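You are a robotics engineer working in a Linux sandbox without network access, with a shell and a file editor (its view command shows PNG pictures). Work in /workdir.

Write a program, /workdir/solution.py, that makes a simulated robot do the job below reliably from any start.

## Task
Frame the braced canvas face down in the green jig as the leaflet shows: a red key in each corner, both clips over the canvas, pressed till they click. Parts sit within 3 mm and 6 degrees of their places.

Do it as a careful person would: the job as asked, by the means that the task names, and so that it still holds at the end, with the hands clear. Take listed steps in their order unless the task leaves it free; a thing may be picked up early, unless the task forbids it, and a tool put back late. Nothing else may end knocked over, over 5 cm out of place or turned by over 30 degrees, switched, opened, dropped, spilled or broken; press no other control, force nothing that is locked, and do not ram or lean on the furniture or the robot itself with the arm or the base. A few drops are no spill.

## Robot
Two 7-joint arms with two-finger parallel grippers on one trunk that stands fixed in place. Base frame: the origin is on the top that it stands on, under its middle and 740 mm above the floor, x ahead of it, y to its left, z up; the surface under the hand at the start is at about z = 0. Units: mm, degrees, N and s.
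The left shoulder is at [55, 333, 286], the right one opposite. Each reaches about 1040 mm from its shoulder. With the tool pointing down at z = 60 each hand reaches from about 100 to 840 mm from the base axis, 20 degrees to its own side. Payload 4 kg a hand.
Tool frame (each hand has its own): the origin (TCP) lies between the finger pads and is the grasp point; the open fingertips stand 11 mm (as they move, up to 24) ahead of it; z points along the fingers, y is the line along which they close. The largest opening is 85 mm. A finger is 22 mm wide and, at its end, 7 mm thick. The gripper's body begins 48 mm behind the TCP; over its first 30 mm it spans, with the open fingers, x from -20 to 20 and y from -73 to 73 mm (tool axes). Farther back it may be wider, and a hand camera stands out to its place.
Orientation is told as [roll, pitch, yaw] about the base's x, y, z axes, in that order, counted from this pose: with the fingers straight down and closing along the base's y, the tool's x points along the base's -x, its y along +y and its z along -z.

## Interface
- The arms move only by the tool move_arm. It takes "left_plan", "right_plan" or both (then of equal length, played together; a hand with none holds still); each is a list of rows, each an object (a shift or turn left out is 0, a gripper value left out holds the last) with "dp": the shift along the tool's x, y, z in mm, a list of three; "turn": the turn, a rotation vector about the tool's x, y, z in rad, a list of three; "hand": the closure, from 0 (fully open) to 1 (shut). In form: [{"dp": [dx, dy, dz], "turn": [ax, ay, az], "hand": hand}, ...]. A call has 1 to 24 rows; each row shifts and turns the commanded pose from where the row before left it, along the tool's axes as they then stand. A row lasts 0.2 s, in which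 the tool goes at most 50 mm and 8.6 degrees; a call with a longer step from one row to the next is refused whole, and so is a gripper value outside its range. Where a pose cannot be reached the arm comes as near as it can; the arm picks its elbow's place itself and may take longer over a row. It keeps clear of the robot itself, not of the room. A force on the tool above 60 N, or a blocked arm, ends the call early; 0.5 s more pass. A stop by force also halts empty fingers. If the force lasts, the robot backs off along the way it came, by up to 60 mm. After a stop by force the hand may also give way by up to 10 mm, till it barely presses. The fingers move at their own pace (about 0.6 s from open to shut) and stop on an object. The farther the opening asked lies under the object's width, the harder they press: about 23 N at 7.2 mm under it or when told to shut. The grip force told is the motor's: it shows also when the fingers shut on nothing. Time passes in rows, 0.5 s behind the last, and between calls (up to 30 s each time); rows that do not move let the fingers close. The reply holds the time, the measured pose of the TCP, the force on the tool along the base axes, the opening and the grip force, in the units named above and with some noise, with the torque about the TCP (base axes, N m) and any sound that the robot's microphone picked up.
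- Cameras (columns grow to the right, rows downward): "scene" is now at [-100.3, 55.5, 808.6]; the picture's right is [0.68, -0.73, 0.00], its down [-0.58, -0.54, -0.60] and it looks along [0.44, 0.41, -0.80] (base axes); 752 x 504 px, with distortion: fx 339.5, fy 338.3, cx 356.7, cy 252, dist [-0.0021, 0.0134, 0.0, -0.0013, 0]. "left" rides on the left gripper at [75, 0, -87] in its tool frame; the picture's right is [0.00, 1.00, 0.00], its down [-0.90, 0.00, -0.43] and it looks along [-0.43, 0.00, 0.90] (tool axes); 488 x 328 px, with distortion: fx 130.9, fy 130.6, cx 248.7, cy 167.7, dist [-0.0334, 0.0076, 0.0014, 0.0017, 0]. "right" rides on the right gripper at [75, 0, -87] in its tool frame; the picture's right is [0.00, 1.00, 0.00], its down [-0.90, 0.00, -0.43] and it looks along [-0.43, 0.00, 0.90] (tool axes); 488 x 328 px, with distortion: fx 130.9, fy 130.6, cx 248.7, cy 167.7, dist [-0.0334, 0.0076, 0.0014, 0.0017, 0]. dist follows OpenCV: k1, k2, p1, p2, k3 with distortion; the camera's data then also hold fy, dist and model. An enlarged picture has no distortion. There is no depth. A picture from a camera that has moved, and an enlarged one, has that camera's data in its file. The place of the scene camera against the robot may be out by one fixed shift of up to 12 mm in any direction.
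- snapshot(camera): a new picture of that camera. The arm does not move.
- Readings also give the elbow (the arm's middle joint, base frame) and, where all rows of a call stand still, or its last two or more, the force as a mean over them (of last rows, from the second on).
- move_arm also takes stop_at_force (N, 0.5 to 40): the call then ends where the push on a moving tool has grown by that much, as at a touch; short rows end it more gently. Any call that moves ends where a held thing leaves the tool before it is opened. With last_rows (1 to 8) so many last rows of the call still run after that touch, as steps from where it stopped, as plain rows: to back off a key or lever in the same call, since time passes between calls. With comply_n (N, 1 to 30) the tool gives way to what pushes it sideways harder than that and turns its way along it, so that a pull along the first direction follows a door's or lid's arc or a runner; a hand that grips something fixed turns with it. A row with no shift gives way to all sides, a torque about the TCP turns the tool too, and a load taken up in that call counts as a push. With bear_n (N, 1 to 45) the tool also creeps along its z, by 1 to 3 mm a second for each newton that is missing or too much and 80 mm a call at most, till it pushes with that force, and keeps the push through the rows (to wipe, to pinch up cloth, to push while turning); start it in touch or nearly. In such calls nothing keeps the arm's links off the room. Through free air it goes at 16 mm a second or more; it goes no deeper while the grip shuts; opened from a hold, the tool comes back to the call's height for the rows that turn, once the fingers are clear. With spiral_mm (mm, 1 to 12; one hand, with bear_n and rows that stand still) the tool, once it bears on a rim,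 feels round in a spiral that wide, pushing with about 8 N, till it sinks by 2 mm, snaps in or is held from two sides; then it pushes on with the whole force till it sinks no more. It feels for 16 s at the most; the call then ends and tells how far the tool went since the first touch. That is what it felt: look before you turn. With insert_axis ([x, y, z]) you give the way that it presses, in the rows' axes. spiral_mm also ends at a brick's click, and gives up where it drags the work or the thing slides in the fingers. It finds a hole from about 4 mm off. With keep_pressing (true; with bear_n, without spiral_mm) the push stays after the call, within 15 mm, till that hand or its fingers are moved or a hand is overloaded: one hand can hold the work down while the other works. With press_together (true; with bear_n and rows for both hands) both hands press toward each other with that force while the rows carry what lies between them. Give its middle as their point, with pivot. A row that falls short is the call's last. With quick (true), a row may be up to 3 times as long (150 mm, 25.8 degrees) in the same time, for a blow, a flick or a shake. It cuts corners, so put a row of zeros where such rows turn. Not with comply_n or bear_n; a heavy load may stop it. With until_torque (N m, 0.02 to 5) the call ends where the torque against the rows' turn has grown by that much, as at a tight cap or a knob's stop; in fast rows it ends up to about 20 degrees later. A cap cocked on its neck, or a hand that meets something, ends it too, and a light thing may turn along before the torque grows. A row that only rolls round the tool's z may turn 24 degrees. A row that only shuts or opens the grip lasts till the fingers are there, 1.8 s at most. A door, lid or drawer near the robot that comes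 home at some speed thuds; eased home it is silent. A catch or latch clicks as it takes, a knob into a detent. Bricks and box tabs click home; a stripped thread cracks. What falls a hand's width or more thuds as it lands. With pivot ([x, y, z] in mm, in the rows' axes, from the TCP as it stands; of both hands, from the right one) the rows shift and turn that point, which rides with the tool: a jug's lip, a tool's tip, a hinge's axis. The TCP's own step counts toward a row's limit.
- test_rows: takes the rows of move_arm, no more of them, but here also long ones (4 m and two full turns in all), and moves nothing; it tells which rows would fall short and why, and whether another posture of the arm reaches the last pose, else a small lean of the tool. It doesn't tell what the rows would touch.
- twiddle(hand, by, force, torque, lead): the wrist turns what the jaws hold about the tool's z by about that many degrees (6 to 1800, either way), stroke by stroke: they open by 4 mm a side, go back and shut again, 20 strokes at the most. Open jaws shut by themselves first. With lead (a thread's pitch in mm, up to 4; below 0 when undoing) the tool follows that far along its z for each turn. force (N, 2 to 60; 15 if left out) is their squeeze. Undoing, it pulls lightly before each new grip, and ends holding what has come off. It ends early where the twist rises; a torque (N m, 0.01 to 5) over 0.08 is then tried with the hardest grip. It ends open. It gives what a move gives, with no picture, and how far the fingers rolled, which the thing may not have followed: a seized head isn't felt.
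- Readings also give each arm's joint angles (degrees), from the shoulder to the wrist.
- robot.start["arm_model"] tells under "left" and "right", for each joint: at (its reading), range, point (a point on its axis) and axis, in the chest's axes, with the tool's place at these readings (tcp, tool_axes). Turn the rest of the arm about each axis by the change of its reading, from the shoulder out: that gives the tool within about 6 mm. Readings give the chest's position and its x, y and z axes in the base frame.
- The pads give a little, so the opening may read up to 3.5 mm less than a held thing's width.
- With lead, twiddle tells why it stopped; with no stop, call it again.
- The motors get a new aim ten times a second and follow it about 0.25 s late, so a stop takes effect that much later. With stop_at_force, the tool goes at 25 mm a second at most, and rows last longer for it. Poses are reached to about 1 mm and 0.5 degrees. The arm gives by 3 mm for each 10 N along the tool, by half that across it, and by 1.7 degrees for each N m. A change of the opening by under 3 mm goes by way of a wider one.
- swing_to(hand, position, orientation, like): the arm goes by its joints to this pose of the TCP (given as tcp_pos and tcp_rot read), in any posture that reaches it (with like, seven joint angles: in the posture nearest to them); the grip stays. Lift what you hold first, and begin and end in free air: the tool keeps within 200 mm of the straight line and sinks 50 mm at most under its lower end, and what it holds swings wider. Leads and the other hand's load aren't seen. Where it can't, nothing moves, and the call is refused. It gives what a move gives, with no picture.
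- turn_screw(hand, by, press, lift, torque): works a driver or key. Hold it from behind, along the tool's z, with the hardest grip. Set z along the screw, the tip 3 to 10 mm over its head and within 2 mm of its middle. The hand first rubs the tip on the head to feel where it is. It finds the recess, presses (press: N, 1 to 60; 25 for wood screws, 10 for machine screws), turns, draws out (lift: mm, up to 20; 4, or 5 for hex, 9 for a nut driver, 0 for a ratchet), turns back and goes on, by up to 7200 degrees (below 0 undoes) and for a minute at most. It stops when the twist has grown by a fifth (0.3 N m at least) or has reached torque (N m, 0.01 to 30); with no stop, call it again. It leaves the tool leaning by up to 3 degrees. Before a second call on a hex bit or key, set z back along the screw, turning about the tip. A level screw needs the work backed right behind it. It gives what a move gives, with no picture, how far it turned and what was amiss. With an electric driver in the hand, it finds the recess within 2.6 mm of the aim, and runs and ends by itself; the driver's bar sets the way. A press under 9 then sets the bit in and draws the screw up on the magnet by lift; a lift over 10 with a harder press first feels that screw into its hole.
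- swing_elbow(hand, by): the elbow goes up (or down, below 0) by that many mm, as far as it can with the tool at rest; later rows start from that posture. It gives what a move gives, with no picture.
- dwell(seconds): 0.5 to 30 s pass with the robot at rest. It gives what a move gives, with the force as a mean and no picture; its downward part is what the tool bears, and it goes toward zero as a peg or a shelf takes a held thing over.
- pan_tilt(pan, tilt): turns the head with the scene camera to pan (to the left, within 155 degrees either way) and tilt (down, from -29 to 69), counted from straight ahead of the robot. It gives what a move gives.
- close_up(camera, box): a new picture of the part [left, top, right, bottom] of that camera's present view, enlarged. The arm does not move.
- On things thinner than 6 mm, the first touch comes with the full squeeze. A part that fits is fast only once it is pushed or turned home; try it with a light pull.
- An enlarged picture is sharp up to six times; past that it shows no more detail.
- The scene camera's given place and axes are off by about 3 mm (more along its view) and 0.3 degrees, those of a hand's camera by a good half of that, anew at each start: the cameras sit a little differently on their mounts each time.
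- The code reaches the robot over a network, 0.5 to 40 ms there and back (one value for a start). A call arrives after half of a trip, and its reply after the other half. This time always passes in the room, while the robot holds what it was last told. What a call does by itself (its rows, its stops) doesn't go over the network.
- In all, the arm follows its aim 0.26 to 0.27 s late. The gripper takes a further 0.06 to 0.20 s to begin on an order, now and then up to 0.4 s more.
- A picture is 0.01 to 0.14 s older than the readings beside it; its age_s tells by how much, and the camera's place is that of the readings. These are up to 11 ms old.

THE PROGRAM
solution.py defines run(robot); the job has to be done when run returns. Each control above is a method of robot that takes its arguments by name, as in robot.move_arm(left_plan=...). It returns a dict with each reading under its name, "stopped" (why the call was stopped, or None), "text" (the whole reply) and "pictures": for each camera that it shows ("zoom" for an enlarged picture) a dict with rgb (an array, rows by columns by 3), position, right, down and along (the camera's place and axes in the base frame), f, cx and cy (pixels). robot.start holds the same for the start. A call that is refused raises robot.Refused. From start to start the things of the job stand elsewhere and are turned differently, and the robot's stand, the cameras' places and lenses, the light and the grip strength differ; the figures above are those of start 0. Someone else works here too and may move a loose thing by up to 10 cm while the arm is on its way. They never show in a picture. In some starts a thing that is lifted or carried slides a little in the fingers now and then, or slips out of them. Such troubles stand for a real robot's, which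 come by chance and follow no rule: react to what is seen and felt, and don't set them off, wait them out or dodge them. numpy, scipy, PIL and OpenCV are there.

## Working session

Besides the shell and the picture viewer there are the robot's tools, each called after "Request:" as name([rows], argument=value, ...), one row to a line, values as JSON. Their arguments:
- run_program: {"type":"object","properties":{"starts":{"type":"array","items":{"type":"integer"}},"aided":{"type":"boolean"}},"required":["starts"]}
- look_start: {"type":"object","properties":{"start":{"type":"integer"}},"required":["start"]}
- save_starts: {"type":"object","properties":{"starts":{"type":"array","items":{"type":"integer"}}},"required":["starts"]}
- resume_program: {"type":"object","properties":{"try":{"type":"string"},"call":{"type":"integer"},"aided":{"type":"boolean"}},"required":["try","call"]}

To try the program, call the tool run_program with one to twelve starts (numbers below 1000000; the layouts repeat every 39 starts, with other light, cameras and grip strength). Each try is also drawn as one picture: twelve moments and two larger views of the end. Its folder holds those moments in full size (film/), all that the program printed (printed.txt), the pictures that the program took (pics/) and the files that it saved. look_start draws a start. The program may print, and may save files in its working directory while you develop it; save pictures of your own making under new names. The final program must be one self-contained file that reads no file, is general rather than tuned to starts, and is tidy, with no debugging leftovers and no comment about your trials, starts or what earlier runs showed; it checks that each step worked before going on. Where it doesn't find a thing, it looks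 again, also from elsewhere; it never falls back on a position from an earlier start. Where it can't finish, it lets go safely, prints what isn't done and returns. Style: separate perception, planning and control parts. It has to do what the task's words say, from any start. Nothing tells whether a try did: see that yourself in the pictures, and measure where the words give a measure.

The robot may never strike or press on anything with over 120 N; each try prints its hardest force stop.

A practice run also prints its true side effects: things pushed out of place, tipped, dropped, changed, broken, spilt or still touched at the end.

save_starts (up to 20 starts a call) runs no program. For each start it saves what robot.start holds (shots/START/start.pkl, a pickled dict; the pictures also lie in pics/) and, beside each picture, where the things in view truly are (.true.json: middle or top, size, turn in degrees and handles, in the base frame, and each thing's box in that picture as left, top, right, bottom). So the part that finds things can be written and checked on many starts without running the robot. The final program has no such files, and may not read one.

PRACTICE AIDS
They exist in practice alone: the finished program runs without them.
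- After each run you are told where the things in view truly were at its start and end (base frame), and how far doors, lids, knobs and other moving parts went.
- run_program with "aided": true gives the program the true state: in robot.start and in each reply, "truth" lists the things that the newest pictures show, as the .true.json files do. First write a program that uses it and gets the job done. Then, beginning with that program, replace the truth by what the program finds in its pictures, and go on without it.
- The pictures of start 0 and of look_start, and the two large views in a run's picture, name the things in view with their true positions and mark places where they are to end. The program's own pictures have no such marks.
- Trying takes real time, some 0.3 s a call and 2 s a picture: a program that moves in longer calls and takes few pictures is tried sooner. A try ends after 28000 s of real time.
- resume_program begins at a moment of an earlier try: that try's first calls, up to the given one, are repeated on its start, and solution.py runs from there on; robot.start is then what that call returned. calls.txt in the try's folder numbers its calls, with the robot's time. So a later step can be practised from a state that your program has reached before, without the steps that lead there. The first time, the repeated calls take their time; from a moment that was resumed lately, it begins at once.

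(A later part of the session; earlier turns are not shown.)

```bash
cd /workdir; cat src/20_fit.py src/70_control.py; cat tools/debug.py
```

```text
# ======================================================================================
# Perception, part 1: pictures, and fitting a thing's edges to them
# ======================================================================================

ALL_MOVES = np.eye(6)                   # twists: shifts along and turns about x, y, z
LEVEL_MOVES = ALL_MOVES[[0, 1, 5]]      # those of a thing that lies on a surface


def camera_pose(picture):
    """The pose whose columns are the picture's right, down and along."""
    axes = np.column_stack([picture["right"], picture["down"], picture["along"]])
    return rigid(picture["position"], Rotation.from_matrix(axes).as_rotvec())


class View:
    """A picture, the pose it was taken from, and the bodies that stood in the way."""

    def __init__(self, picture, pose, occluders=()):
        self.rgb = np.asarray(picture["rgb"])
        self.size = np.array(self.rgb.shape[1::-1])
        self.focal = np.array([picture["f"], picture.get("fy", picture["f"])])
        self.centre = np.array([picture["cx"], picture["cy"]]) - 0.5
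        self.pose = pose
        self.occluders = list(occluders)
        self._images = {}

    @property
    def eye(self):
        return place_of(self.pose)

    @cached_property
    def white(self):
        """The brightest colour in the picture."""
        return np.percentile(self.rgb[::2, ::2], 99.7, axis=(0, 1))

    def project(self, points):
        """Pixels of the points; far outside the picture for those behind the camera."""
        local = (np.asarray(points, float) - self.eye) @ self.pose[:3, :3]
        depth = local[..., 2:]
        return np.where(depth > 5, local[..., :2] / np.maximum(depth, 5), 9.0).clip(-9, 9) * self.focal + self.centre

    def contains(self, pixels, border=0):
        return np.all((pixels >= border) & (pixels <= self.size - 1 - border), -1)

    def sees(self, points, border=0, others=()):
        seen = self.contains(self.project(points), border)
        for body in itertools.chain(self.occluders, others):
            if not seen.any():
                break
            seen[seen] = ~body.hides(points[seen], self.eye)
        return seen

    def pixels_per_mm(self, points):
        return self.focal[0] / np.maximum((points - self.eye) @ self.pose[:3, 2], 20)

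    def colours(self, points):
        return sample(self.rgb, self.project(points)).astype(float)

    def cue(self, name):
        if name not in self._images:
            self._images[name] = colour_cue(self.rgb, name)
        return self._images[name]

    def edge_field(self, name, blur):
        key = name, round(blur, 1)
        if key not in self._images:
            self._images[key] = edge_field(self.cue(name), key[1])
        return self._images[key]


def sample(image, pixels):
    """Bilinear values of an image at an array of (column, row)."""
    grid = np.asarray(pixels, np.float32).reshape(len(pixels), -1, 2)
    values = cv2.remap(image, grid[..., 0], grid[..., 1], cv2.INTER_LINEAR, borderMode=cv2.BORDER_REPLICATE)
    return values.reshape(pixels.shape[:-1] + (-1,))


def colour_cue(rgb, name):
    """Channels, free of the overall brightness, in which a kind of edge stands out."""
    image = cv2.GaussianBlur(rgb.astype(np.float32), (0, 0), 0.6)
    r, g, b = np.moveaxis(image, -1, 0)
    grey = (r + g + b) / 3
    level = cv2.GaussianBlur(grey, (0, 0), 6) + 12
    if name == "red":
        pink = np.maximum(r - g - np.maximum(0.06 * r, 2 * (g - b)) - 3, 0)
        channels = [np.maximum(r - 1.25 * g - 4, 0) / level, 0.25 * np.tanh(5 * pink / level)]
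    elif name == "green":
        channels = [2.5 * (g - r) / level]
    elif name == "dark":
        channels = [np.log(grey + 8), 3 * cv2.GaussianBlur(np.log((b + 8) / (r + 8)), (0, 0), 1)]
    else:
        channels = [grey / level, 0.7 * (r - b) / level]
    return np.stack(channels, -1)


def edge_field(cue, blur, valid=np.s_[:]):
    """At each pixel, the direction across an edge (doubled angle) times its strength from 0 to 1."""
    gx, gy = (cv2.Sobel(cue, cv2.CV_32F, *order, scale=1 / 8).reshape(cue.shape) for order in ((1, 0), (0, 1)))
    tensor = np.stack([(gx * gx - gy * gy).sum(-1), 2 * (gx * gy).sum(-1), (gx * gx + gy * gy).sum(-1)], -1)
    tensor = cv2.GaussianBlur(tensor, (0, 0), 0.8)
    energy = tensor[..., 2]
    grain = max(6 * float(np.median(energy[valid].ravel()[::7])), 0.012 ** 2)
    scale = energy + grain + 0.5 * cv2.GaussianBlur(energy, (0, 0), 4)
    return cv2.GaussianBlur(tensor[..., :2] / scale[..., None], (0, 0), blur) * float(np.sqrt(1 + blur * blur / 2))


class EdgePoints:
    """Points along those edges of a shape that one view shows."""

    def __init__(self, shape, pose, view, others=(), spacing=6.0):
        a, b, normal_a, normal_b = np.moveaxis(shape.edges, 1, 0)
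        to_eye = apply(inverse(pose), view.eye) - (a + b) / 2
        front_a, front_b = (normal_a * to_eye).sum(1) > 0, (normal_b * to_eye).sum(1) > 0
        shown = (front_a != front_b) | (shape.sharp & front_a & front_b)
        a, b = a[shown], b[shown]
        pixels = norm(b - a) * view.focal[0] / norm(to_eye[shown])
        counts = np.clip(np.round(pixels / spacing), 1, 150).astype(int)
        edge = np.repeat(np.arange(len(a)), counts)
        share = (np.arange(len(edge)) - (np.cumsum(counts) - counts)[edge] + 0.5) / counts[edge]
        points = apply(pose, a[edge] + share[:, None] * (b - a)[edge])
        along = view.project(points + 0.1 * unit(b - a)[edge] @ pose[:3, :3].T) - view.project(points)
        own = [solid.grown(-0.15) for solid in shape.solids_at(pose)]
        keep = view.sees(points, 4, itertools.chain(own, others))
        keep &= norm(along) > 0.03 * view.pixels_per_mm(points)
        self.view, self.points = view, points[keep]
        self.pixels = view.project(self.points)
        self.along = unit(along[keep])
        self.across = self.along[:, ::-1] * [-1, 1]

    def __len__(self):
        return len(self.points)

    def flow(self, twists, pivot):
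        """Pixel motion (point, twist, 2) for each unit twist about the pivot."""
        step = 1e-3 * (twists[:, :3] + np.cross(twists[:, 3:], self.points[:, None] - pivot))
        return (self.view.project(self.points[:, None] + step) - self.pixels[:, None]) * 1e3

    def rates(self, twists, pivot):
        """The part of that motion which goes across the edges."""
        return np.einsum("ntk,nk->nt", self.flow(twists, pivot), self.across)

    def match(self, cue, reach):
        """Offset across each edge, in pixels, to the best step near it, and how clear that is."""
        offsets = np.arange(-reach - 2, reach + 2.01, 0.5)
        lines = self.pixels[:, None] + offsets[:, None] * self.across[:, None]
        profile = sum(sample(self.view.cue(cue), lines + t * self.along[:, None]) for t in range(-2, 3)) / 5
        energy = (np.gradient(profile, 0.5, axis=1) ** 2).sum(-1)
        strength = np.sqrt(ndimage.gaussian_filter1d(energy, 2.0 if cue == "dark" else 1.0, axis=1))
        is_peak = strength >= ndimage.maximum_filter1d(strength, 3, axis=1)
        is_peak[:, :2] = is_peak[:, -2:] = False
        best = np.argmax(strength * is_peak * np.exp(-0.5 * (offsets / reach) ** 2), 1).clip(1, len(offsets) - 2)
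        rows = np.arange(len(best))
        before, peak, after = (strength[rows, best + i] for i in (-1, 0, 1))
        offset = offsets[best] + 0.25 * (before - after) / np.minimum(before - 2 * peak + after, -1e-9)
        clarity = is_peak[rows, best] * peak ** 2 / (peak ** 2 + 0.015 ** 2)
        return np.where(clarity > 0, offset, 0), clarity

    def doubled_angle(self):
        nx, ny = self.across.T
        return np.c_[nx * nx - ny * ny, 2 * nx * ny]

    def agreement(self, cue):
        """For each point: near 1 if the picture has an edge that runs the same way there, about 0 if not."""
        return (sample(self.view.edge_field(cue, 1.0), self.pixels[:, None])[:, 0] * self.doubled_angle()).sum(1)


def edges_in(views, shape, pose, others=()):
    return [sight for sight in (EdgePoints(shape, pose, view, others) for view in views) if len(sight)]


@dataclass
class Fit:
    """A thing's pose, its edge points that were in sight (in its own frame), and how well the pictures show each."""
    shape: Shape
    pose: np.ndarray
    points: np.ndarray
    found: np.ndarray

    @classmethod
    def judged(cls, shape, pose, views, others=()):
        sights = edges_in(views, shape, pose, others)
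        points = np.vstack([np.zeros((0, 3))] + [sight.points for sight in sights])
        found = np.hstack([[]] + [sight.agreement(shape.cue) for sight in sights])
        return cls(shape, pose, apply(inverse(pose), points), found)

    @property
    def score(self):
        return self.found.sum() / (len(self.found) + 3)

    @property
    def detail_scores(self):
        """The scores of those of the shape's details that were in sight."""
        near = [norm(self.points - point) < self.shape.telling * radius for point, radius in self.shape.details]
        return [self.found[chosen].sum() / (chosen.sum() + 3) for chosen in near if chosen.sum() > 12]


def twisted(pose, twist, pivot):
    return rigid(pivot + twist[:3], twist[3:]) @ shifted(pose, -pivot)


def in_axes(frame, twists):
    """Twists given in the axes of a frame, in base axes."""
    return (twists.reshape(-1, 3) @ frame[:3, :3].T).reshape(-1, 6)


def vote(shape, pose, views, reach, turns, others=(), steps=8, twists=LEVEL_MOVES):
    """The pose whose edges the views bear out best, over a grid of two shifts and the turns."""
    step = reach / steps
    axis = np.arange(-steps, steps + 1) * step
    shifts = np.stack(np.meshgrid(axis, axis), -1).reshape(-1, 2).astype(np.float32)
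    best = (-np.inf, pose)
    for turn in turns:
        turned = twisted(pose, turn * twists[2], place_of(pose))
        total, count = np.zeros(len(shifts)), 8
        for view in views:
            blur = float(np.clip(0.5 * step * view.pixels_per_mm(place_of(pose)), 1, 12))
            found = EdgePoints(shape, turned, view, others, spacing=max(5, 2 * blur))
            if len(found):
                moved = found.pixels[:, None] + shifts @ found.flow(twists[:2], place_of(pose))
                values = sample(view.edge_field(shape.cue, blur), moved) * view.contains(moved)[..., None]
                total += np.einsum("nsk,nk->s", values, found.doubled_angle())
                count += len(found)
        i = np.argmax(total - 1e-6 * norm(shifts))
        if total[i] / count - 1e-6 * abs(turn) > best[0]:
            best = (total[i] / count - 1e-6 * abs(turn), shifted(turned, shifts[i] @ twists[:2, :3]))
    return best[1]


def robust_step(rates, offset, clarity, width, slack, moved):
    """The step that best explains the edges' offsets; `slack` is how far each unknown may be out."""
    step = np.zeros(len(slack))
    for _ in range(5):
        weight = clarity / (1 + ((offset - rates @ step) / (0.4 * width)) ** 2) ** 2 / 4
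        normal = rates.T @ (weight[:, None] * rates) + np.diag(1 / slack ** 2)
        step = np.linalg.solve(normal, rates.T @ (weight * offset) - moved / slack ** 2)
    return step


def refine(shape, pose, views, others=(), twists=LEVEL_MOVES, slack=(5.0, 5.0, 0.1), reach=6.0):
    """Moves the pose by the twists till its edges lie on those in the views."""
    pivot, moved = place_of(pose), np.zeros(len(twists))
    for width in (reach, 0.6 * reach, max(0.35 * reach, 2.0), 2.0, 2.0):
        sights = edges_in(views, shape, pose, others)
        if not sights:
            break
        offset, clarity = np.hstack([sight.match(shape.cue, width) for sight in sights])
        rates = np.vstack([sight.rates(twists, pivot) for sight in sights])
        step = robust_step(rates, offset, clarity, width, np.array(slack), moved)
        moved += step
        pose = twisted(pose, step @ twists, pivot)
    return Fit.judged(shape, pose, views, others)


def align(shape, pose, views, reach, turn, others=(), twists=LEVEL_MOVES):
    """Votes from coarse to fine within `reach` and `turn` of the pose."""
    scale = max(view.pixels_per_mm(place_of(pose)) for view in views)
    while True:
        step = max(reach / 8, 1.5 / scale)
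        count = int(np.ceil(turn * shape.radius / (2 * step)))
        pose = vote(shape, pose, views, reach, np.linspace(-turn, turn, 2 * count + 1), others,
                    max(1, round(reach / step)), twists)
        if step * scale < 3.5:
            return pose
        reach, turn = 2.5 * step, min(turn, 4 * step / shape.radius)


def locate(shape, pose, views, reach, turn, others=(), height=0.0, tilt=0.0):
    """Where a thing is that is within `reach` and `turn` about z of the pose; it may be out in height and tilt too."""
    slack = np.array([5.0, 5.0, height, tilt, tilt, 0.1])
    pose = align(shape, pose, views, reach, turn, others)
    return refine(shape, pose, views, others, ALL_MOVES[slack > 0], slack[slack > 0])


def fit_mount(shape, pose, views, others=()):
    """How a hand camera sits on its mount, from its views of a level thing at several turns of the hand.

    Gives the correction of the camera's pose, which the views have then taken on, and the thing's fit.
    """
    slack = np.r_[8, 8, 0.1, np.full(3, 2.0), np.full(3, 0.4 * DEG)]
    correction, moved = np.eye(4), np.zeros(9)
    for width in (14, 10, 7, 5, 3, 2, 2, 2):
        sights = edges_in(views, shape, pose, others)
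        if not sights:
            break
        offset, clarity = np.hstack([sight.match(shape.cue, width) for sight in sights])
        rates = np.vstack([np.c_[sight.rates(LEVEL_MOVES, place_of(pose)),
                                 -sight.rates(in_axes(sight.view.pose, ALL_MOVES), sight.view.eye)]
                           for sight in sights])
        step = robust_step(rates, offset, clarity, width, slack, moved)
        moved += step
        pose = twisted(pose, step[:3] @ LEVEL_MOVES, place_of(pose))
        change = rigid(step[3:6], step[6:])
        correction = correction @ change
        for view in views:
            view.pose = view.pose @ change
    return correction, Fit.judged(shape, pose, views, others)


# ======================================================================================
# Control, part 1: the arms
# ======================================================================================

ROWS_PER_CALL = 24
ROW_TURN = 7 * DEG


class Blocked(Trouble):
    """The arm met something that it should not have."""


class NoWay(Trouble):
    """There is no way to a posture, or the robot would not go it."""


class Rig:
    """The robot, with its latest readings."""

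    def __init__(self, robot):
        self.robot = robot
        self.reading = robot.start
        self.arms = [Arm(self, side) for side in ("left", "right")]

    def call(self, control, **arguments):
        try:
            reply = getattr(self.robot, control)(**arguments)
        except self.robot.Refused as refusal:
            raise NoWay(f"{control} was refused: {refusal}") from None
        if "left_tcp_pos" in reply:
            self.reading = reply
        return reply

    def arm(self, side):
        return next(arm for arm in self.arms if arm.side == side)

    def other(self, arm):
        return self.arms[arm is self.arms[0]]


class Arm:
    """Moves one arm, and keeps track of the pose that it was last told to hold."""

    def __init__(self, rig, side):
        self.rig, self.side = rig, side
        self.chain = Chain(rig.reading["arm_model"][side], rig.reading["chest position"])
        self.aim = self.pose
        self.load = None
        self.heard_click = False

    def read(self, name):
        return self.rig.reading[f"{self.side}_{name}"]

    @property
    def pose(self):
        return tool_pose(self.read("tcp_pos"), self.read("tcp_rot"))

    @property
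    def posture(self):
        return np.array(self.read("joint angles")) * DEG

    @property
    def opening(self):
        return float(np.clip(self.read("grip_width"), 0, FULL_OPENING))

    @property
    def downward(self):
        """Straight down, in the tool's axes."""
        return (-UP @ self.aim[:3, :3]).tolist()

    def body(self, with_hand=True):
        return self.chain.body(self.posture, self.opening, with_hand)

    def holds(self):
        return self.opening > 5

    def tool_for(self, pose):
        """The tool pose that gives the held part this pose."""
        return pose @ inverse(self.load.in_tool)

    def swing(self, posture, pose=None):
        """Goes by the joints, which also ends more exactly than rows do."""
        pose = self.chain.tools(posture)[0] if pose is None else pose
        reply = self.rig.call("swing_to", hand=self.side, position=place_of(pose).tolist(),
                              orientation=roll_pitch_yaw(pose), like=(posture / DEG).tolist())
        self.aim = self.pose if reply["stopped"] else pose
        if reply["stopped"]:
            raise Blocked(reply["stopped"])

    def raise_elbow(self):
        """Brings the elbow up as far as it goes; the hand stays where it is."""
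        with suppress(NoWay):
            self.rig.call("swing_elbow", hand=self.side, by=200)

    def trim(self, pose):
        """Goes the last few millimetres to a pose as exactly as the arm can."""
        for _ in range(2):
            self.swing(self.chain.settle(self.posture[None], pose)[0][0], pose)
            distance, angle = gap_between(self.pose, pose)
            if distance < 0.6 and angle < 0.3 * DEG:
                break

    def play(self, rows, **options):
        reply = self.rig.call("move_arm", **{f"{self.side}_plan": rows}, **options)
        self.heard_click |= bool(re.search(r"heard:.*(snap|click)", reply["text"]))
        return reply["stopped"]

    def line(self, pose, step=20.0, touch=None, rest=1, **options):
        """Goes straight to the pose, or till it pushes with `touch` newtons; tells whether it touched."""
        start, change = self.aim, inverse(self.aim) @ pose
        shift, turn = place_of(change), turn_of(change)
        count = int(np.ceil(max(norm(shift) / step, norm(turn) / ROW_TURN, 1)))
        rows = [{"dp": (shift @ rigid(turn=turn * i / count)[:3, :3] / count).tolist(), "turn": (turn / count).tolist()}
                for i in range(count)] + [{}] * rest
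        options.update({"stop_at_force": touch} if touch else {})
        for first in range(0, len(rows), ROWS_PER_CALL):
            stopped = self.play(rows[first:first + ROWS_PER_CALL], **options)
            if stopped and "as much as was asked" in stopped:
                share = apply(inverse(start), place_of(self.pose)) @ shift / max(shift @ shift, 1e-6)
                self.aim = start @ rigid(share * shift, np.clip(share, 0, 1) * turn)
                return True
            if stopped:
                self.aim = self.pose
                raise Blocked(stopped)
        self.aim = pose
        return False

    def spiral(self, force, width):
        """Bears straight down and feels round in a spiral till the tool sinks."""
        stopped = self.play([{}], bear_n=force, spiral_mm=width, insert_axis=self.downward)
        self.aim = self.pose
        if stopped and not self.holds():
            raise Blocked(stopped)

    def sweep(self, shift, width):
        """Shifts briskly, and opens the fingers to a width just after setting off."""
        rows = [{"dp": (shift @ self.aim[:3, :3] / 4).tolist()} for _ in range(4)] + [{}]
        rows[1]["hand"] = float(1 - width / FULL_OPENING)
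        stopped = self.play(rows)
        self.aim = self.pose if stopped else shifted(self.aim, shift)
        if stopped:
            raise Blocked(stopped)

    def rise(self, by, step=15.0):
        self.line(shifted(self.aim, by * UP), step)

    def open_to(self, width):
        if abs(self.opening - width) > 1.5:
            self.play([{"hand": float(np.clip(1 - width / FULL_OPENING, 0, 1))}])

    def grip(self):
        self.play([{"hand": 1.0}, {}])
        return self.opening

# ---------------- development wrapper (never part of the final program) ----------------
import sys, pickle, time as _time, traceback
np.set_printoptions(suppress=True,precision=1,linewidth=200)
LOG=[]; _T0=_time.time(); _JOB=[None]
_OUT=open('trace.txt','w')
_print=print
_N=[0]
_NAME={s:k+('' if i==0 else str(i)) for k,l in LIES.items() for i,s in enumerate(l)}
def _p(*a):
    t='[%4.0f|%3d]'%(_JOB[0].rig.reading['time'],_N[0])
    _print(t,*a,file=_OUT,flush=True)
    if a[0].startswith(('END','Trace','Not','Giving','The ','REFUSED')): _print(t,*[str(x)[-700:] for x in a])
print=_p
def _xy(P): return '(%.1f %.1f %.1f|%.1f%s)'%(P[0,3],P[1,3],P[2,3],yaw_of(P)/DEG,' t%.0f'%(np.arccos(P[2,2])/DEG) if P[2,2]<0.9999 else '')
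def _d(P): return '(%.1f %.1f %.1f|%.1f %.1f %.1f)'%(*P[:3,3],*(turn_of(P)/DEG))
def _wrap(cls,name,after=None,before=None):
    f=getattr(cls,name) if cls else globals()[name]
    def g(*a,**k):
        s=before(*a,**k) if before else None
        r=f(*a,**k)
        if after: after(r,s,*a,**k)
        return r
    if cls: setattr(cls,name,g)
    else: globals()[name]=g
_call0=Rig.call
def _call(rig,control,**k):
    try: r=_call0(rig,control,**k)
    except NoWay as e:
        _p('REFUSED',str(e)); _p('  from',[a.posture/DEG for a in rig.arms],{n:np.array(v) for n,v in k.items() if 'plan' not in n}); raise
    _N[0]+=1
    if r.get('stopped') and 'as much as was asked' not in r['stopped']: _p('STOPPED',control,r['stopped'][:110],[place_of(a.pose) for a in rig.arms if a.pose[2,3]<500])
    if 'spiral_mm' in k: _p('  spiral',r['text'][:300].replace('\n',' | '))
    m=re.search(r'heard:.*',r.get('text',''))
    if m: _p('   ',m.group(0))
    return r
Rig.call=_call
def _zoom(v,s,cam,*a,**k):
    occ=[('B',o.centres,np.array(o.radii)) if isinstance(o,Balls) else ('S',o.corners,o.planes) for o in v.occluders]
    arm=getattr(cam,'arm',None); v.idx=len(LOG)
    LOG.append(dict(png=cv2.imencode('.png',v.rgb)[1],f=v.focal,c=v.centre,pose=v.pose,occ=occ,cam=cam.name,n=_N[0],tool=arm.pose if arm else None,
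        parts=[(_NAME[p.shape],p.pose,p.place) for p in cam.world.parts],jig=cam.world.jig,leaflet=cam.world.leaflet,b=(cam.world.left,cam.world.back,cam.world.front),load=(_NAME[arm.load.part.shape],arm.load.in_tool) if arm and arm.load else None))
_wrap(Camera,'zoom',_zoom)
def _ix(views): return [v.idx for v in views] if len(views)<5 else '%d..%d'%(views[0].idx,views[-1].idx)
_wrap(Watcher,'survey_room',lambda r,s,w:_p('room',_xy(w.world.jig),'leaf',_xy(w.world.leaflet),w.world.left,w.world.back,w.world.front,'dz %.1f'%w.head.correction[2,3]))
_wrap(None,'fit_mount',lambda r,s,sh,P,views,o:_p('mount',_d(r[0]),'score %.2f'%r[1].score,'jig',_xy(r[1].pose),_ix(views)))
_fits=[]
_wrap(None,'locate',lambda r,s,*a,**k:_fits.append(r))
def _sc(f): return '%.2f:'%f.score+' '.join('%.2f'%d for d in f.detail_scores)
def _rec(r,s,shapes,pose,views,*a,**k):
    if views:
        f=max(_fits,key=lambda f:merit(f)+0.03*(f.shape is shapes[0]))
        _p('  rec',_NAME[f.shape],'OK' if r else 'NO',_xy(f.pose),'d',_xy(inverse(pose)@f.pose),_sc(f),'alt '+' '.join('%.2f'%g.score for g in _fits if g is not f) if len(_fits)>1 else '',_ix(views))
_wrap(None,'recognise',_rec,lambda *a,**k:_fits.clear())
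_wrap(None,'shows_key',lambda r,s,P,views:_p('  key seen',r,_ix(views)))
_wrap(None,'fit_in_hand',lambda r,s,load,tool,views:_p('  inhand',_NAME[load.part.shape],_sc(r),_d(rigid(apply(inverse(tool),place_of(r.pose))-place_of(load.in_tool),turn_of(inverse(tool)@r.pose@inverse(load.in_tool)))),_ix(views)))
_wrap(Planner,'transfer',lambda r,s,pl,parts,st:_p('PLAN',_NAME[parts[0].shape],r and '%s %s -> %s %s lean %.0f gc %.1f open %.0f cost %.1f'%(r.side,_xy(r.part.pose),r.goal.place,_xy(r.goal.pose),np.degrees(np.arcsin(r.grasp.tool[2,0])),r.grasp.cost,r.grasp.opening,r.cost),'%.1fs'%(_time.process_time()-s)),lambda *a:_time.process_time())
_wrap(Arm,'grip',lambda r,s,arm:arm.opening>3 and _p('  grip %.1f F %.0f'%(r,arm.read('grasp_force')),'err',place_of(arm.pose)-place_of(arm.aim)))
def _low(r,s,job,arm,pose,*a,**k): _p('  lower left %.1f'%r,'part-seat',_d(inverse(pose)@arm.pose@arm.load.in_tool),'F',np.array(arm.read('contact_force')))
_wrap(Hands,'lower',_low); _wrap(Hands,'feel_in',_low)
_wrap(Hands,'poise',lambda r,s,*a:r or _p('  poise touched'))
_wrap(Hands,'drag',lambda r,s,h,arm,part,t,g:_p('  dragged to',_xy(part.pose)))
_wrap(Hands,'press',lambda r,s,job,arm,*a:_p('  press %.1f'%r,'F',np.array(arm.read('contact_force'))))
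def _frame(r,s,w,*a,**k): _p('  frame',' '.join(_xy(inverse(w.world.nominal(p.kind,p.place))@p.pose) for p in w.world.fitted('long moulding','short moulding')),_ix(r))
_wrap(Watcher,'measure_frame',_frame)
_wrap(Job,'check',lambda r,s,job,part:_p('FITTED',part.kind,part.place,_xy(inverse(job.world.nominal(part.kind,part.place))@part.pose),len(LOG)-1))
_wrap(Watcher,'search',lambda r,s,w,*a,**k:_p('FOUND',r,len(w.world.parts),'cpu %.0f'%(_time.process_time()-s)),lambda *a,**k:_time.process_time())
_wrap(Mover,'go_to_see',lambda r,s,m,pt,d,**k:_p('see',np.atleast_2d(pt).mean(0),len(pt),r and r.side,len(LOG)))
_wrap(Space,'route',lambda r,s,*a,**k:(r is None or len(r)>2 or _time.process_time()-s>2) and _p('  route',r and len(r),'%.1fs'%(_time.process_time()-s)),lambda *a,**k:_time.process_time())
class _Stop(Exception): pass
_STOP=globals().get('STOP_AFTER'); _LIMIT=globals().get('LIMIT',1500)
_Job=Job
class Job(_Job):
    def __init__(self,robot): _JOB[0]=self; super().__init__(robot)
    def advance(self):
        if _STOP and _STOP in ('survey',self.world.next_kind()) or self.rig.reading['time']>_LIMIT: raise _Stop()
        return super().advance()
if 'HOOK' in globals(): exec(HOOK)
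_run=run
def run(robot):
    try: _run(robot)
    except _Stop: pass
    except Exception: _p('Trace',traceback.format_exc())
    job=_JOB[0]
    _p('END real %.0f cpu %.0f pics %d'%(_time.time()-_T0,_time.process_time(),len(LOG)),'fitted',len(job.world.fitted(*PLACES)))
    pickle.dump(dict(log=LOG,final=[(_NAME[p.shape],p.pose,p.place) for p in job.world.parts],jig=job.world.jig),open('log.pkl','wb'))
```

```bash
cd /workdir; ls -la runs/032_start42 runs/029_start42; grep -n -i "clip" runs/032_start42/trace.txt | head -80 | cut -c1-190; cat tools/dev.py
```

```text
runs/029_start42:
total 33836
drwxr-xr-x   2 agent agent     4096 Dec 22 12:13 .
drwxr-xr-x 128 agent agent     4096 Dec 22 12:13 ..
-rw-r--r--   1 agent agent     8307 Jan  1  1970 calls.txt
-rw-r--r--   1 agent agent  1480547 Jan  1  1970 film.png
-rw-r--r--   1 agent agent 32950277 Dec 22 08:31 log.pkl
-rw-r--r--   1 agent agent     3675 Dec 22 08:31 printed.txt
-rw-r--r--   1 agent agent   148087 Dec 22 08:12 solution.py
-rw-r--r--   1 agent agent    33109 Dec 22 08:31 trace.txt

runs/032_start42:
total 1664
drwxr-xr-x   2 agent agent    4096 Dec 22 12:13 .
drwxr-xr-x 128 agent agent    4096 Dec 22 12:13 ..
-rw-r--r--   1 agent agent   13838 Jan  1  1970 calls.txt
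-rw-r--r--   1 agent agent 1492933 Jan  1  1970 film.png
-rw-r--r--   1 agent agent     520 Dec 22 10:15 printed.txt
-rw-r--r--   1 agent agent  149026 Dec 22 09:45 solution.py
-rw-r--r--   1 agent agent   28631 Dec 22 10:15 trace.txt
9:[   2| 13]   rec clip OK (381.4 420.2 0.0|18.9) d (0.2 -0.1 0.0|-0.4) 0.77:0.77  [11]
10:[   2| 14]   rec clip NO (87.6 -27.6 0.0|99.9) d (0.1 -0.4 0.0|0.0) 0.40:0.40  [12]
11:[   2| 15]   rec clip NO (364.8 435.5 0.0|-138.7) d (0.2 -0.2 0.0|34.5) 0.31:0.31  [13]
17:[  67| 44]   rec clip NO (-27.4 -397.6 0.0|-23.0) d (-0.2 2.6 0.0|-173.6) 0.46:0.46  [32]
166:[ 672|383] PLAN clip left (380.0 422.7 0.0|19.0) -> 0 (216.5 -0.2 34.0|-90.0) lean 0 gc 0.0 open 34 cost 2.1 1.2s
167:[ 687|387]   rec clip OK (380.8 423.5 0.0|20.2) d (1.1 0.4 0.0|1.2) 0.79:0.79  [153]
169:[ 697|393]   inhand clip 0.75:0.75 (1.0 0.2 -0.3|0.0 -0.1 1.1) [154]
173:[ 705|401]   rec clip OK (216.3 -0.8 34.0|-89.5) d (0.1 -0.1 0.0|0.3) 0.84:0.84  [157]
174:[ 705|401] FITTED clip 0 (0.1 -0.2 0.0|0.4) 157
175:[ 705|407]   rec clip OK (130.2 351.6 0.0|-153.6) d (-0.1 -1.3 0.0|-0.0) 0.65:0.65  [163]
177:[ 705|407] PLAN clip left (130.2 351.6 0.0|-153.6) -> None (123.0 -140.7 0.0|-180.0) lean -36 gc 8.2 open 34 cost 11.7 8.3s
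178:[ 723|411]   rec clip OK (130.1 351.8 0.0|-154.7) d (0.0 -0.2 0.0|-1.0) 0.76:0.76  [164]
179:[ 723|411] PLAN clip left (130.1 351.8 0.0|-154.7) -> None (123.0 -140.7 0.0|135.0) lean -36 gc 8.5 open 34 cost 12.0 8.4s
180:[ 734|413]   rec clip OK (130.3 351.5 0.0|-154.8) d (-0.1 0.3 0.0|-0.2) 0.75:0.75  [165]
182:[ 748|420]   inhand clip 0.54:0.54 (-0.3 0.3 -0.4|0.0 -0.1 0.5) [166]
184:[ 758|424] PLAN clip left (123.0 -140.7 0.0|135.0) -> 1 (374.6 -2.1 34.0|89.8) lean 0 gc 0.0 open 34 cost 1.8 0.9s
185:[ 764|427]   rec clip OK (123.0 -140.7 0.0|137.1) d (0.0 0.0 0.0|2.1) 0.82:0.82  [167]
187:[ 777|433]   inhand clip 0.18:0.18 (-0.1 0.2 -0.0|0.1 0.0 -1.7) [168]
188:[ 777|433] Setback: the clip does not sit in the fingers as it should
189:[ 781|435]   inhand clip 0.29:0.29 (-0.0 0.1 -0.1|-0.0 0.0 1.0) [169]
191:[ 791|439] PLAN clip left (123.0 -140.7 0.0|45.0) -> 1 (374.6 -2.1 34.0|89.8) lean 0 gc 0.0 open 34 cost 1.2 1.0s
192:[ 794|442]   rec clip OK (123.4 -141.0 0.0|28.6) d (0.1 -0.5 0.0|-16.4) 0.86:0.86  [170]
193:[ 794|442] PLAN clip left (123.4 -141.0 0.0|28.6) -> 1 (374.6 -2.1 34.0|89.8) lean 0 gc 0.0 open 34 cost 1.6 0.9s
194:[ 797|444]   rec clip OK (123.5 -141.2 0.0|28.8) d (-0.0 -0.2 0.0|0.2) 0.86:0.86  [171]
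196:[ 808|450]   inhand clip 0.17:0.17 (0.5 -0.0 0.3|-0.0 -0.1 -0.1) [172]
200:[ 809|458]   rec clip NO (533.1 171.4 0.0|117.9) d (-9.1 -4.2 0.0|0.3) 0.31: alt 0.00 0.32 0.00 [179]
201:[ 830|463]   rec clip1 NO (510.9 168.9 0.0|-79.7) d (-0.5 -4.2 0.0|-177.5) 0.37:0.37 alt 0.20 0.22 0.20 [183]
202:[ 830|464]   rec clip NO (237.5 -82.2 33.3|124.1) d (0.4 -1.3 0.0|126.7) 0.32:0.32 alt 0.34 0.33 0.32 [184]
203:[ 830|465]   rec clip2 NO (237.6 79.2 33.3|2.9) d (-1.3 0.1 0.0|7.1) 0.40:0.40 alt 0.30 0.36 0.34 [185]
204:[ 830|466]   rec clip1 NO (544.5 174.3 0.0|102.9) d (-0.0 5.2 0.0|-0.2) 0.39:0.39 alt 0.19 0.37 0.25 [186]
205:[ 830|467]   rec clip3 NO (87.8 20.7 0.0|172.4) d (0.3 0.0 0.0|-20.0) 0.45:0.45 alt 0.40 0.35 0.35 [187]
206:[ 830|468]   rec clip3 NO (87.3 -23.2 0.0|-173.8) d (0.8 1.7 0.0|-6.4) 0.45:0.45 alt 0.41 0.35 0.34 [188]
207:[ 859|471]   rec clip3 NO (357.6 -130.5 18.5|0.8 t26) d (8.2 -0.6 -4.2|-1.5 t1) 0.46:0.46 alt 0.40 0.29 0.38 [190]
208:[ 859|472]   rec clip2 NO (356.1 132.5 31.6|-87.8 t26) d (6.9 3.4 1.7|-85.4 t36) 0.46:0.46 alt 0.25 0.38 0.37 [191]
210:[ 877|475]   rec clip1 NO (532.4 171.0 0.0|95.3) d (-0.1 7.4 0.0|-0.4) 0.38:0.38 alt 0.17 0.37 0.22 [193]
211:[ 877|476]   rec clip1 NO (545.9 172.2 0.0|95.3) d (-0.8 8.0 0.0|4.4) 0.36:0.36 alt 0.22 0.34 0.24 [194]
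212:[ 877|477]   rec clip2 NO (577.8 174.9 0.0|94.2) d (-0.2 -2.9 0.0|0.9) 0.40:0.40 alt 0.20 0.35 0.24 [195]
213:[ 877|478]   rec clip1 NO (610.6 177.3 0.0|99.2) d (-0.6 -4.8 0.0|3.5) 0.39:0.39 alt 0.26 0.38 0.27 [196]
215:[ 890|481]   rec clip1 NO (510.9 168.5 0.0|-86.8) d (-0.5 1.0 0.0|-179.2) 0.40:0.40 alt 0.21 0.38 0.23 [198]
216:[ 890|482]   rec clip1 NO (587.0 172.7 0.0|97.4) d (-0.7 2.2 0.0|2.9) 0.41:0.41 alt 0.23 0.39 0.25 [199]
217:[ 890|483]   rec clip2 OK (496.0 86.1 0.0|-178.7) d (0.0 4.4 0.0|0.1) 0.51:0.51 alt 0.17 0.45 0.21 [200]
219:[ 902|486]   rec clip2 NO (237.8 132.0 23.2|84.9 t22) d (1.7 -3.4 1.1|-2.6 t1) 0.40:0.40 alt 0.26 0.36 0.36 [202]
220:[ 902|487]   rec clip1 NO (64.2 -16.5 0.0|-179.5) d (-1.4 4.2 0.0|0.1) 0.46:0.46 alt 0.22 0.41 0.28 [203]
221:[ 902|488]   rec clip2 NO (276.9 133.6 12.0|-93.5) d (3.5 5.6 0.0|176.1) 0.38:0.38 alt 0.25 0.30 0.29 [204]
222:[ 902|489]   rec clip2 NO (64.2 -42.5 0.0|179.1) d (-1.6 6.7 0.0|-0.3) 0.44:0.44 alt 0.22 0.43 0.26 [205]
224:[ 921|492]   rec clip1 NO (184.1 76.4 12.0|-177.1) d (0.0 -1.5 0.0|2.3) 0.50:0.50 alt 0.13 0.42 0.39 [207]
225:[ 921|493]   rec clip2 OK (379.9 -24.9 34.0|-38.7) d (0.3 0.0 0.0|-3.7) 0.55:0.55 alt 0.43 0.37 0.38 [208]
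226:[ 921|494]   rec clip3 NO (359.3 130.6 31.3|3.2 t27) d (1.0 2.9 0.5|-73.0 t35) 0.44:0.44 alt 0.27 0.36 0.32 [209]
228:[ 943|497]   rec clip2 NO (496.6 76.1 0.0|-178.9) d (-0.1 -1.0 0.0|0.1) 0.37:0.37 alt 0.17 0.00 0.24 [211]
229:[ 943|498]   rec clip1 NO (494.9 130.9 0.0|-177.5) d (-0.1 3.7 0.0|-0.6) 0.42:0.42 alt 0.18 0.40 0.20 [212]
231:[ 960|501]   rec clip1 NO (244.6 132.5 12.0|-87.2) d (6.9 0.1 0.0|-1.5) 0.38:0.38 alt 0.24 0.29 0.34 [214]
232:[ 960|502]   rec clip2 NO (186.2 39.5 12.0|-2.9) d (-2.2 -2.0 0.0|-176.2) 0.46:0.46 alt 0.23 0.45 0.26 [215]
233:[ 960|503]   rec clip2 NO (369.8 -7.7 38.5|-1.8 t26) d (0.1 -6.4 -0.1|-8.7 t5) 0.31:0.31 alt 0.26 0.29 0.26 [216]
235:[ 980|506]   rec clip2 NO (293.7 127.8 12.0|-96.8) d (-7.0 -0.4 0.0|176.6) 0.39:0.39 alt 0.21 0.32 0.26 [218]
238:[ 996|516]   rec clip1 NO (-6.0 322.6 0.0|-150.0) d (0.0 -8.4 0.0|1.6) 0.42:0.42 alt 0.21 0.36 0.26 [227]
239:[ 996|517]   rec clip1 NO (-11.9 333.1 0.0|-150.1) d (0.0 -5.0 0.0|1.7) 0.41:0.41 alt 0.20 0.36 0.27 [228]
240:[ 996|518]   rec clip2 NO (-22.6 352.3 0.0|29.1) d (-0.2 1.0 0.0|-179.2) 0.41:0.41 alt 0.22 0.27 0.25 [229]
241:[ 996|519]   rec clip1 NO (-33.6 371.9 0.0|29.2) d (0.0 -6.5 0.0|-179.0) 0.43:0.43 alt 0.23 0.25 0.25 [230]
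242:[ 996|520]   rec clip1 NO (5.0 303.0 0.0|29.3) d (-0.1 -1.4 0.0|-179.3) 0.41:0.41 alt 0.17 0.37 0.22 [231]
243:[ 996|521]   rec clip2 NO (282.6 -516.8 0.0|-168.7) d (0.2 -7.4 0.0|-176.6) 0.36:0.36 alt 0.16 0.23 0.23 [232]
244:[1041|529]   rec clip1 NO (245.0 -136.5 12.0|-90.8) d (-0.2 -0.4 0.0|-2.4) 0.50:0.50 alt 0.27 0.41 0.32 [239]
245:[1041|530]   rec clip1 NO (448.9 -479.2 0.0|7.2) d (2.5 -5.2 0.0|-7.3) 0.34: alt 0.30 0.28 0.20 [240]
246:[1041|531]   rec clip3 NO (86.4 -26.7 0.0|-169.1) d (0.1 3.3 0.0|17.7) 0.44:0.44 alt 0.38 0.31 0.35 [241]
247:[1041|532]   rec clip1 NO (511.1 169.3 0.0|-80.2) d (-0.5 -4.8 0.0|-176.4) 0.38:0.38 alt 0.15 0.36 0.22 [242]
248:[1041|533]   rec clip1 NO (244.5 136.9 12.0|-85.0) d (1.8 0.8 0.0|-166.9) 0.38:0.38 alt 0.06 0.22 0.35 [243]
249:[1041|534]   rec clip2 NO (533.8 172.6 0.0|96.6) d (-0.7 1.1 0.0|-8.9) 0.44:0.44 alt 0.22 0.43 0.30 [244]
250:[1070|538]   rec clip1 NO (238.0 -80.1 33.3|-2.7) d (0.7 0.0 0.0|-1.6) 0.41:0.41 alt 0.34 0.29 0.31 [247]
251:[1070|539]   rec clip1 NO (236.8 80.4 33.3|-83.4) d (-1.7 0.8 0.0|-80.1) 0.43:0.43 alt 0.31 0.39 0.34 [248]
252:[1070|540]   rec clip3 NO (358.1 129.7 19.4|-3.2 t27) d (8.3 0.1 -4.2|-1.9 t1) 0.45:0.45 alt 0.23 0.30 0.28 [249]
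253:[1095|546]   rec clip1 NO (697.7 -298.2 0.0|-98.1) d (-0.1 0.7 0.0|-0.2) 0.35:0.35 alt 0.22 0.35 0.21 [254]
254:[1095|547]   rec clip2 NO (-71.8 -262.1 0.0|-0.5) d (-3.0 2.6 0.0|-0.9) 0.47:0.47 alt 0.20 0.44 0.25 [255]
255:[1095|548]   rec clip2 NO (-71.8 -240.5 0.0|-0.5) d (-3.1 3.1 0.0|0.1) 0.44:0.44 alt 0.20 0.44 0.24 [256]
256:[1095|549]   rec clip2 NO (-71.8 -284.3 0.0|-0.4) d (-3.1 1.8 0.0|-0.8) 0.46:0.46 alt 0.21 0.45 0.25 [257]
258:[1117|554]   rec clip3 NO (51.3 372.7 0.0|-1.4) d (7.7 -9.9 0.0|-10.7) 0.45:0.45 alt 0.40 0.37 0.21 [260]
260:[1128|557]   rec clip3 NO (510.6 158.6 0.0|-87.8) d (-9.6 -0.7 0.0|-177.0) 0.46:0.46 alt 0.39 0.30 0.42 [262]
261:[1128|558]   rec clip1 NO (520.5 157.5 0.0|-95.8) d (-7.6 8.6 0.0|170.8) 0.32:0.32 alt 0.10 0.28 0.28 [263]
262:[1128|559]   rec clip2 NO (577.2 171.3 0.0|87.5) d (0.3 -4.3 0.0|-3.4) 0.36:0.36 alt 0.20 0.18 0.26 [264]
263:[1128|560]   rec clip2 NO (595.0 171.7 0.0|90.9) d (-0.3 -3.1 0.0|-4.2) 0.35:0.35 alt 0.19 0.34 -0.00 [265]
265:[1150|565]   rec clip1 NO (172.5 -552.0 0.0|-180.0) d (-0.1 -3.4 0.0|0.3) 0.35:0.35 alt 0.14 0.34 0.16 [267]
266:[1150|566]   rec clip2 NO (172.2 -601.2 0.0|179.7) d (0.1 5.4 0.0|0.2) 0.34:0.34 alt 0.15 0.26 0.20 [268]
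import glob, pickle, json, time, sys
for f in sorted(glob.glob('/workdir/src/*.py')):
    exec(compile(open(f).read(), f, 'exec'))
MOUNTS=[STAND]+[Balls.along((60,y,0),(60,y,246),50) for y in (330,-330)]
np.set_printoptions(suppress=True,precision=2,linewidth=200)
def overlay(view, items, sc=2, gain=1.0):
    im=np.clip(view.rgb[:,:,::-1]*gain,0,255).astype(np.uint8)
    im=cv2.resize(im,None,fx=sc,fy=sc,interpolation=cv2.INTER_CUBIC)
    for shape,pose in items:
        e=EdgePoints(shape,pose,view,spacing=5)
        for p in e.pixels: cv2.circle(im,tuple(np.round((p+0.5)*sc-0.5).astype(int).tolist()),0 if sc<2 else 1,(255,255,0),-1)
    return im
def sheet(ims,cols,name='view/a.png'):
    h=max(i.shape[0] for i in ims); w=max(i.shape[1] for i in ims)
    ims=[cv2.copyMakeBorder(i,0,h-i.shape[0],0,w-i.shape[1],cv2.BORDER_CONSTANT) for i in ims]
    while len(ims)%cols: ims.append(ims[0]*0)
    cv2.imwrite('/workdir/'+name,np.vstack([np.hstack(ims[i:i+cols]) for i in range(0,len(ims),cols)]))
def tool_of(e):
    T=np.eye(4); T[:3,:3]=e['R']; T[:3,3]=e['p']; return T
KIND={'long frame moulding':'long moulding','short frame moulding':'short moulding','butterfly key':'key','braced canvas':'canvas','canvas clip':'clip'}
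def truth_pose(t):
    k=KIND[t['name']]; P=flat(t['centre'][0],t['centre'][1],0,t['yaw']*DEG)
    return P@flat(0,{'long moulding':-3.5,'short moulding':-3.5,'clip':-11.5}.get(k,0))
def truths(layout):
    out=[]
    for f in sorted(glob.glob('/workdir/shots/%d/pics/*.true.json'%layout)):
        for t in json.load(open(f))['things']:
            if t['name'] in KIND:
                P=truth_pose(t)
                if not any(k==KIND[t['name']] and norm(P[:3,3]-Q[:3,3])<5 for k,Q in out): out.append((KIND[t['name']],P))
    return out
def tiles(start):
    d=pickle.load(open('/workdir/runs/014_start%d/tiles.pkl'%start,'rb'))
    vs=[View(dict(rgb=e['rgb'],f=e['f'][0],fy=e['f'][1],cx=e['c'][0]+.5,cy=e['c'][1]+.5),e['pose'],[Balls(*e['occ'])]) for e in d['log']]
    return d,vs
def true_world(k):
    s=pickle.load(open('/workdir/shots/%d/start.pkl'%k,'rb')); JJ=pickle.load(open('/workdir/tools/jigs.pkl','rb'))
    w=World(MOUNTS); w.jig=JJ[k]; w.left,w.back,w.front=-600,445,-375
    x,y=w.jig[:2,3]; yaw=round(yaw_of(w.jig)/DEG/45)*45; w.jig=flat(round((x-45)/50)*50+45,round(y/50)*50,0,-np.pi/2) if yaw==-90 else flat(347,217,0,yaw*DEG)
    C={a:Chain(s['arm_model'][a],s['chest position']) for a in ('left','right')}
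    q={a:np.radians(s[a+'_joint angles']) for a in C}
    p=s['pictures']['scene']; v=View(p,camera_pose(p),[Balls.joined([C[a].body(q[a]) for a in C])])
    w.leaflet=find_leaflet(w.jig,v)
    w.parts=[Part(kk,SHAPES[kk],P) for kk,P in truths(k)+([('key',flat(60.1,405.2,0,47*DEG))] if k==3 else [])]
    return w,C,q
def load_log(run):
    return pickle.load(open(glob.glob('/workdir/runs/%s/log.pkl'%run)[0],'rb'))
def view_of(e):
    occ=[Balls(a,b) if t=='B' else Solid(a,b) for t,a,b in e['occ']]
    return View(dict(rgb=cv2.imdecode(e['png'],1),f=e['f'][0],fy=e['f'][1],cx=e['c'][0]+.5,cy=e['c'][1]+.5),e['pose'],occ)
def bright(rgb):
    g=200/max(np.percentile(rgb,97),1); return np.clip(rgb[:,:,::-1]*max(g,1),0,255).astype(np.uint8).copy()
NAMED={k+('' if i==0 else str(i)):s for k,l in LIES.items() for i,s in enumerate(l)}
NAME={s:k for k,s in NAMED.items()}
def world_of(e):
    w=World(MOUNTS); w.jig,w.leaflet=e['jig'],e['leaflet']; w.left,w.back,w.front=e.get('b',(-600,445,-375))
    w.parts=[Part(k.rstrip('1234'),NAMED[k],P,pl) for k,P,pl in e['parts']]
    return w
```

```bash
cd /workdir; grep -n "inhand clip" runs/02[5-9]*/trace.txt runs/03*/trace.txt | awk -F'inhand clip ' '{split($2,a,":"); if (a[1]<0.55) print $0}' | cut -c1-160; cat tools/show.py; ls runs/*/log.pkl | wc -l; df -h /workdir | tail -1
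```

```text
runs/029_start42/trace.txt:135:[ 621|350]   inhand clip 0.25:0.25 (0.1 -0.1 0.3|0.0 0.0 1.4) [135]
runs/029_start42/trace.txt:137:[ 625|352]   inhand clip 0.24:0.24 (0.0 0.2 0.1|0.0 -0.0 0.8) [136]
runs/032_start159/trace.txt:198:[ 901|453]   inhand clip 0.19:0.19 (-0.2 0.0 0.8|-0.0 0.0 1.0) [176]
runs/032_start159/trace.txt:200:[ 905|455]   inhand clip 0.17:0.17 (0.4 -0.0 0.6|-0.0 -0.0 1.4) [177]
runs/032_start42/trace.txt:182:[ 748|420]   inhand clip 0.54:0.54 (-0.3 0.3 -0.4|0.0 -0.1 0.5) [166]
runs/032_start42/trace.txt:187:[ 777|433]   inhand clip 0.18:0.18 (-0.1 0.2 -0.0|0.1 0.0 -1.7) [168]
runs/032_start42/trace.txt:189:[ 781|435]   inhand clip 0.29:0.29 (-0.0 0.1 -0.1|-0.0 0.0 1.0) [169]
runs/032_start42/trace.txt:196:[ 808|450]   inhand clip 0.17:0.17 (0.5 -0.0 0.3|-0.0 -0.1 -0.1) [172]
runs/032_start81/trace.txt:144:[ 621|350]   inhand clip 0.28:0.28 (-0.2 0.0 4.0|0.0 0.0 -0.6) [121]
runs/032_start81/trace.txt:146:[ 625|352]   inhand clip 0.26:0.26 (-0.4 0.0 4.1|-0.0 0.0 0.1) [122]
# show.py cols scale run:idx,idx[,a-b] ... [o]   (o = overlay the world as it was known right after)
exec(open('/workdir/tools/dev.py').read())
cols=int(sys.argv[1]); sc=float(sys.argv[2]); ims=[]; ov='o' in sys.argv
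for a in sys.argv[3:]:
    if a=='o': continue
    run,ix=a.split(':'); L=load_log(run)['log']
    for t in ix.split(','):
        for i in range(int(t.split('-')[0]),int(t.split('-')[-1])+1):
            e=L[i]; v=view_of(e); im=bright(v.rgb)
            if ov:
                items=[(NAMED[k],P) for k,P,_ in e['parts']]+([(NAMED[e['load'][0]],e['tool']@e['load'][1])] if e['load'] else [])
                for sh,P in items+([(JIG,e['jig'])] if e['jig'] is not None else []):
                    for p in EdgePoints(sh,P,v,spacing=6).pixels: cv2.circle(im,tuple(np.round(p).astype(int).tolist()),1,(255,255,0),-1)
            im=cv2.resize(im,(int(488*sc),int(328*sc)),interpolation=cv2.INTER_AREA)
            cv2.putText(im,'%s:%d %s'%(run[-7:],i,e['cam']),(3,14),0,0.45,(0,255,255),1); ims.append(im)
sheet(ims,cols)
87
/dev/vda        252G  3.8G   78G   5% /
```

```bash
cd /workdir; ls runs/032*/log.pkl; python3 tools/show.py 2 1.3 029_start42:135,136 032_start81:121,122 o
```

```text
runs/032_start167/log.pkl
runs/032_start173/log.pkl
runs/032_start198/log.pkl
runs/032_start81/log.pkl
```

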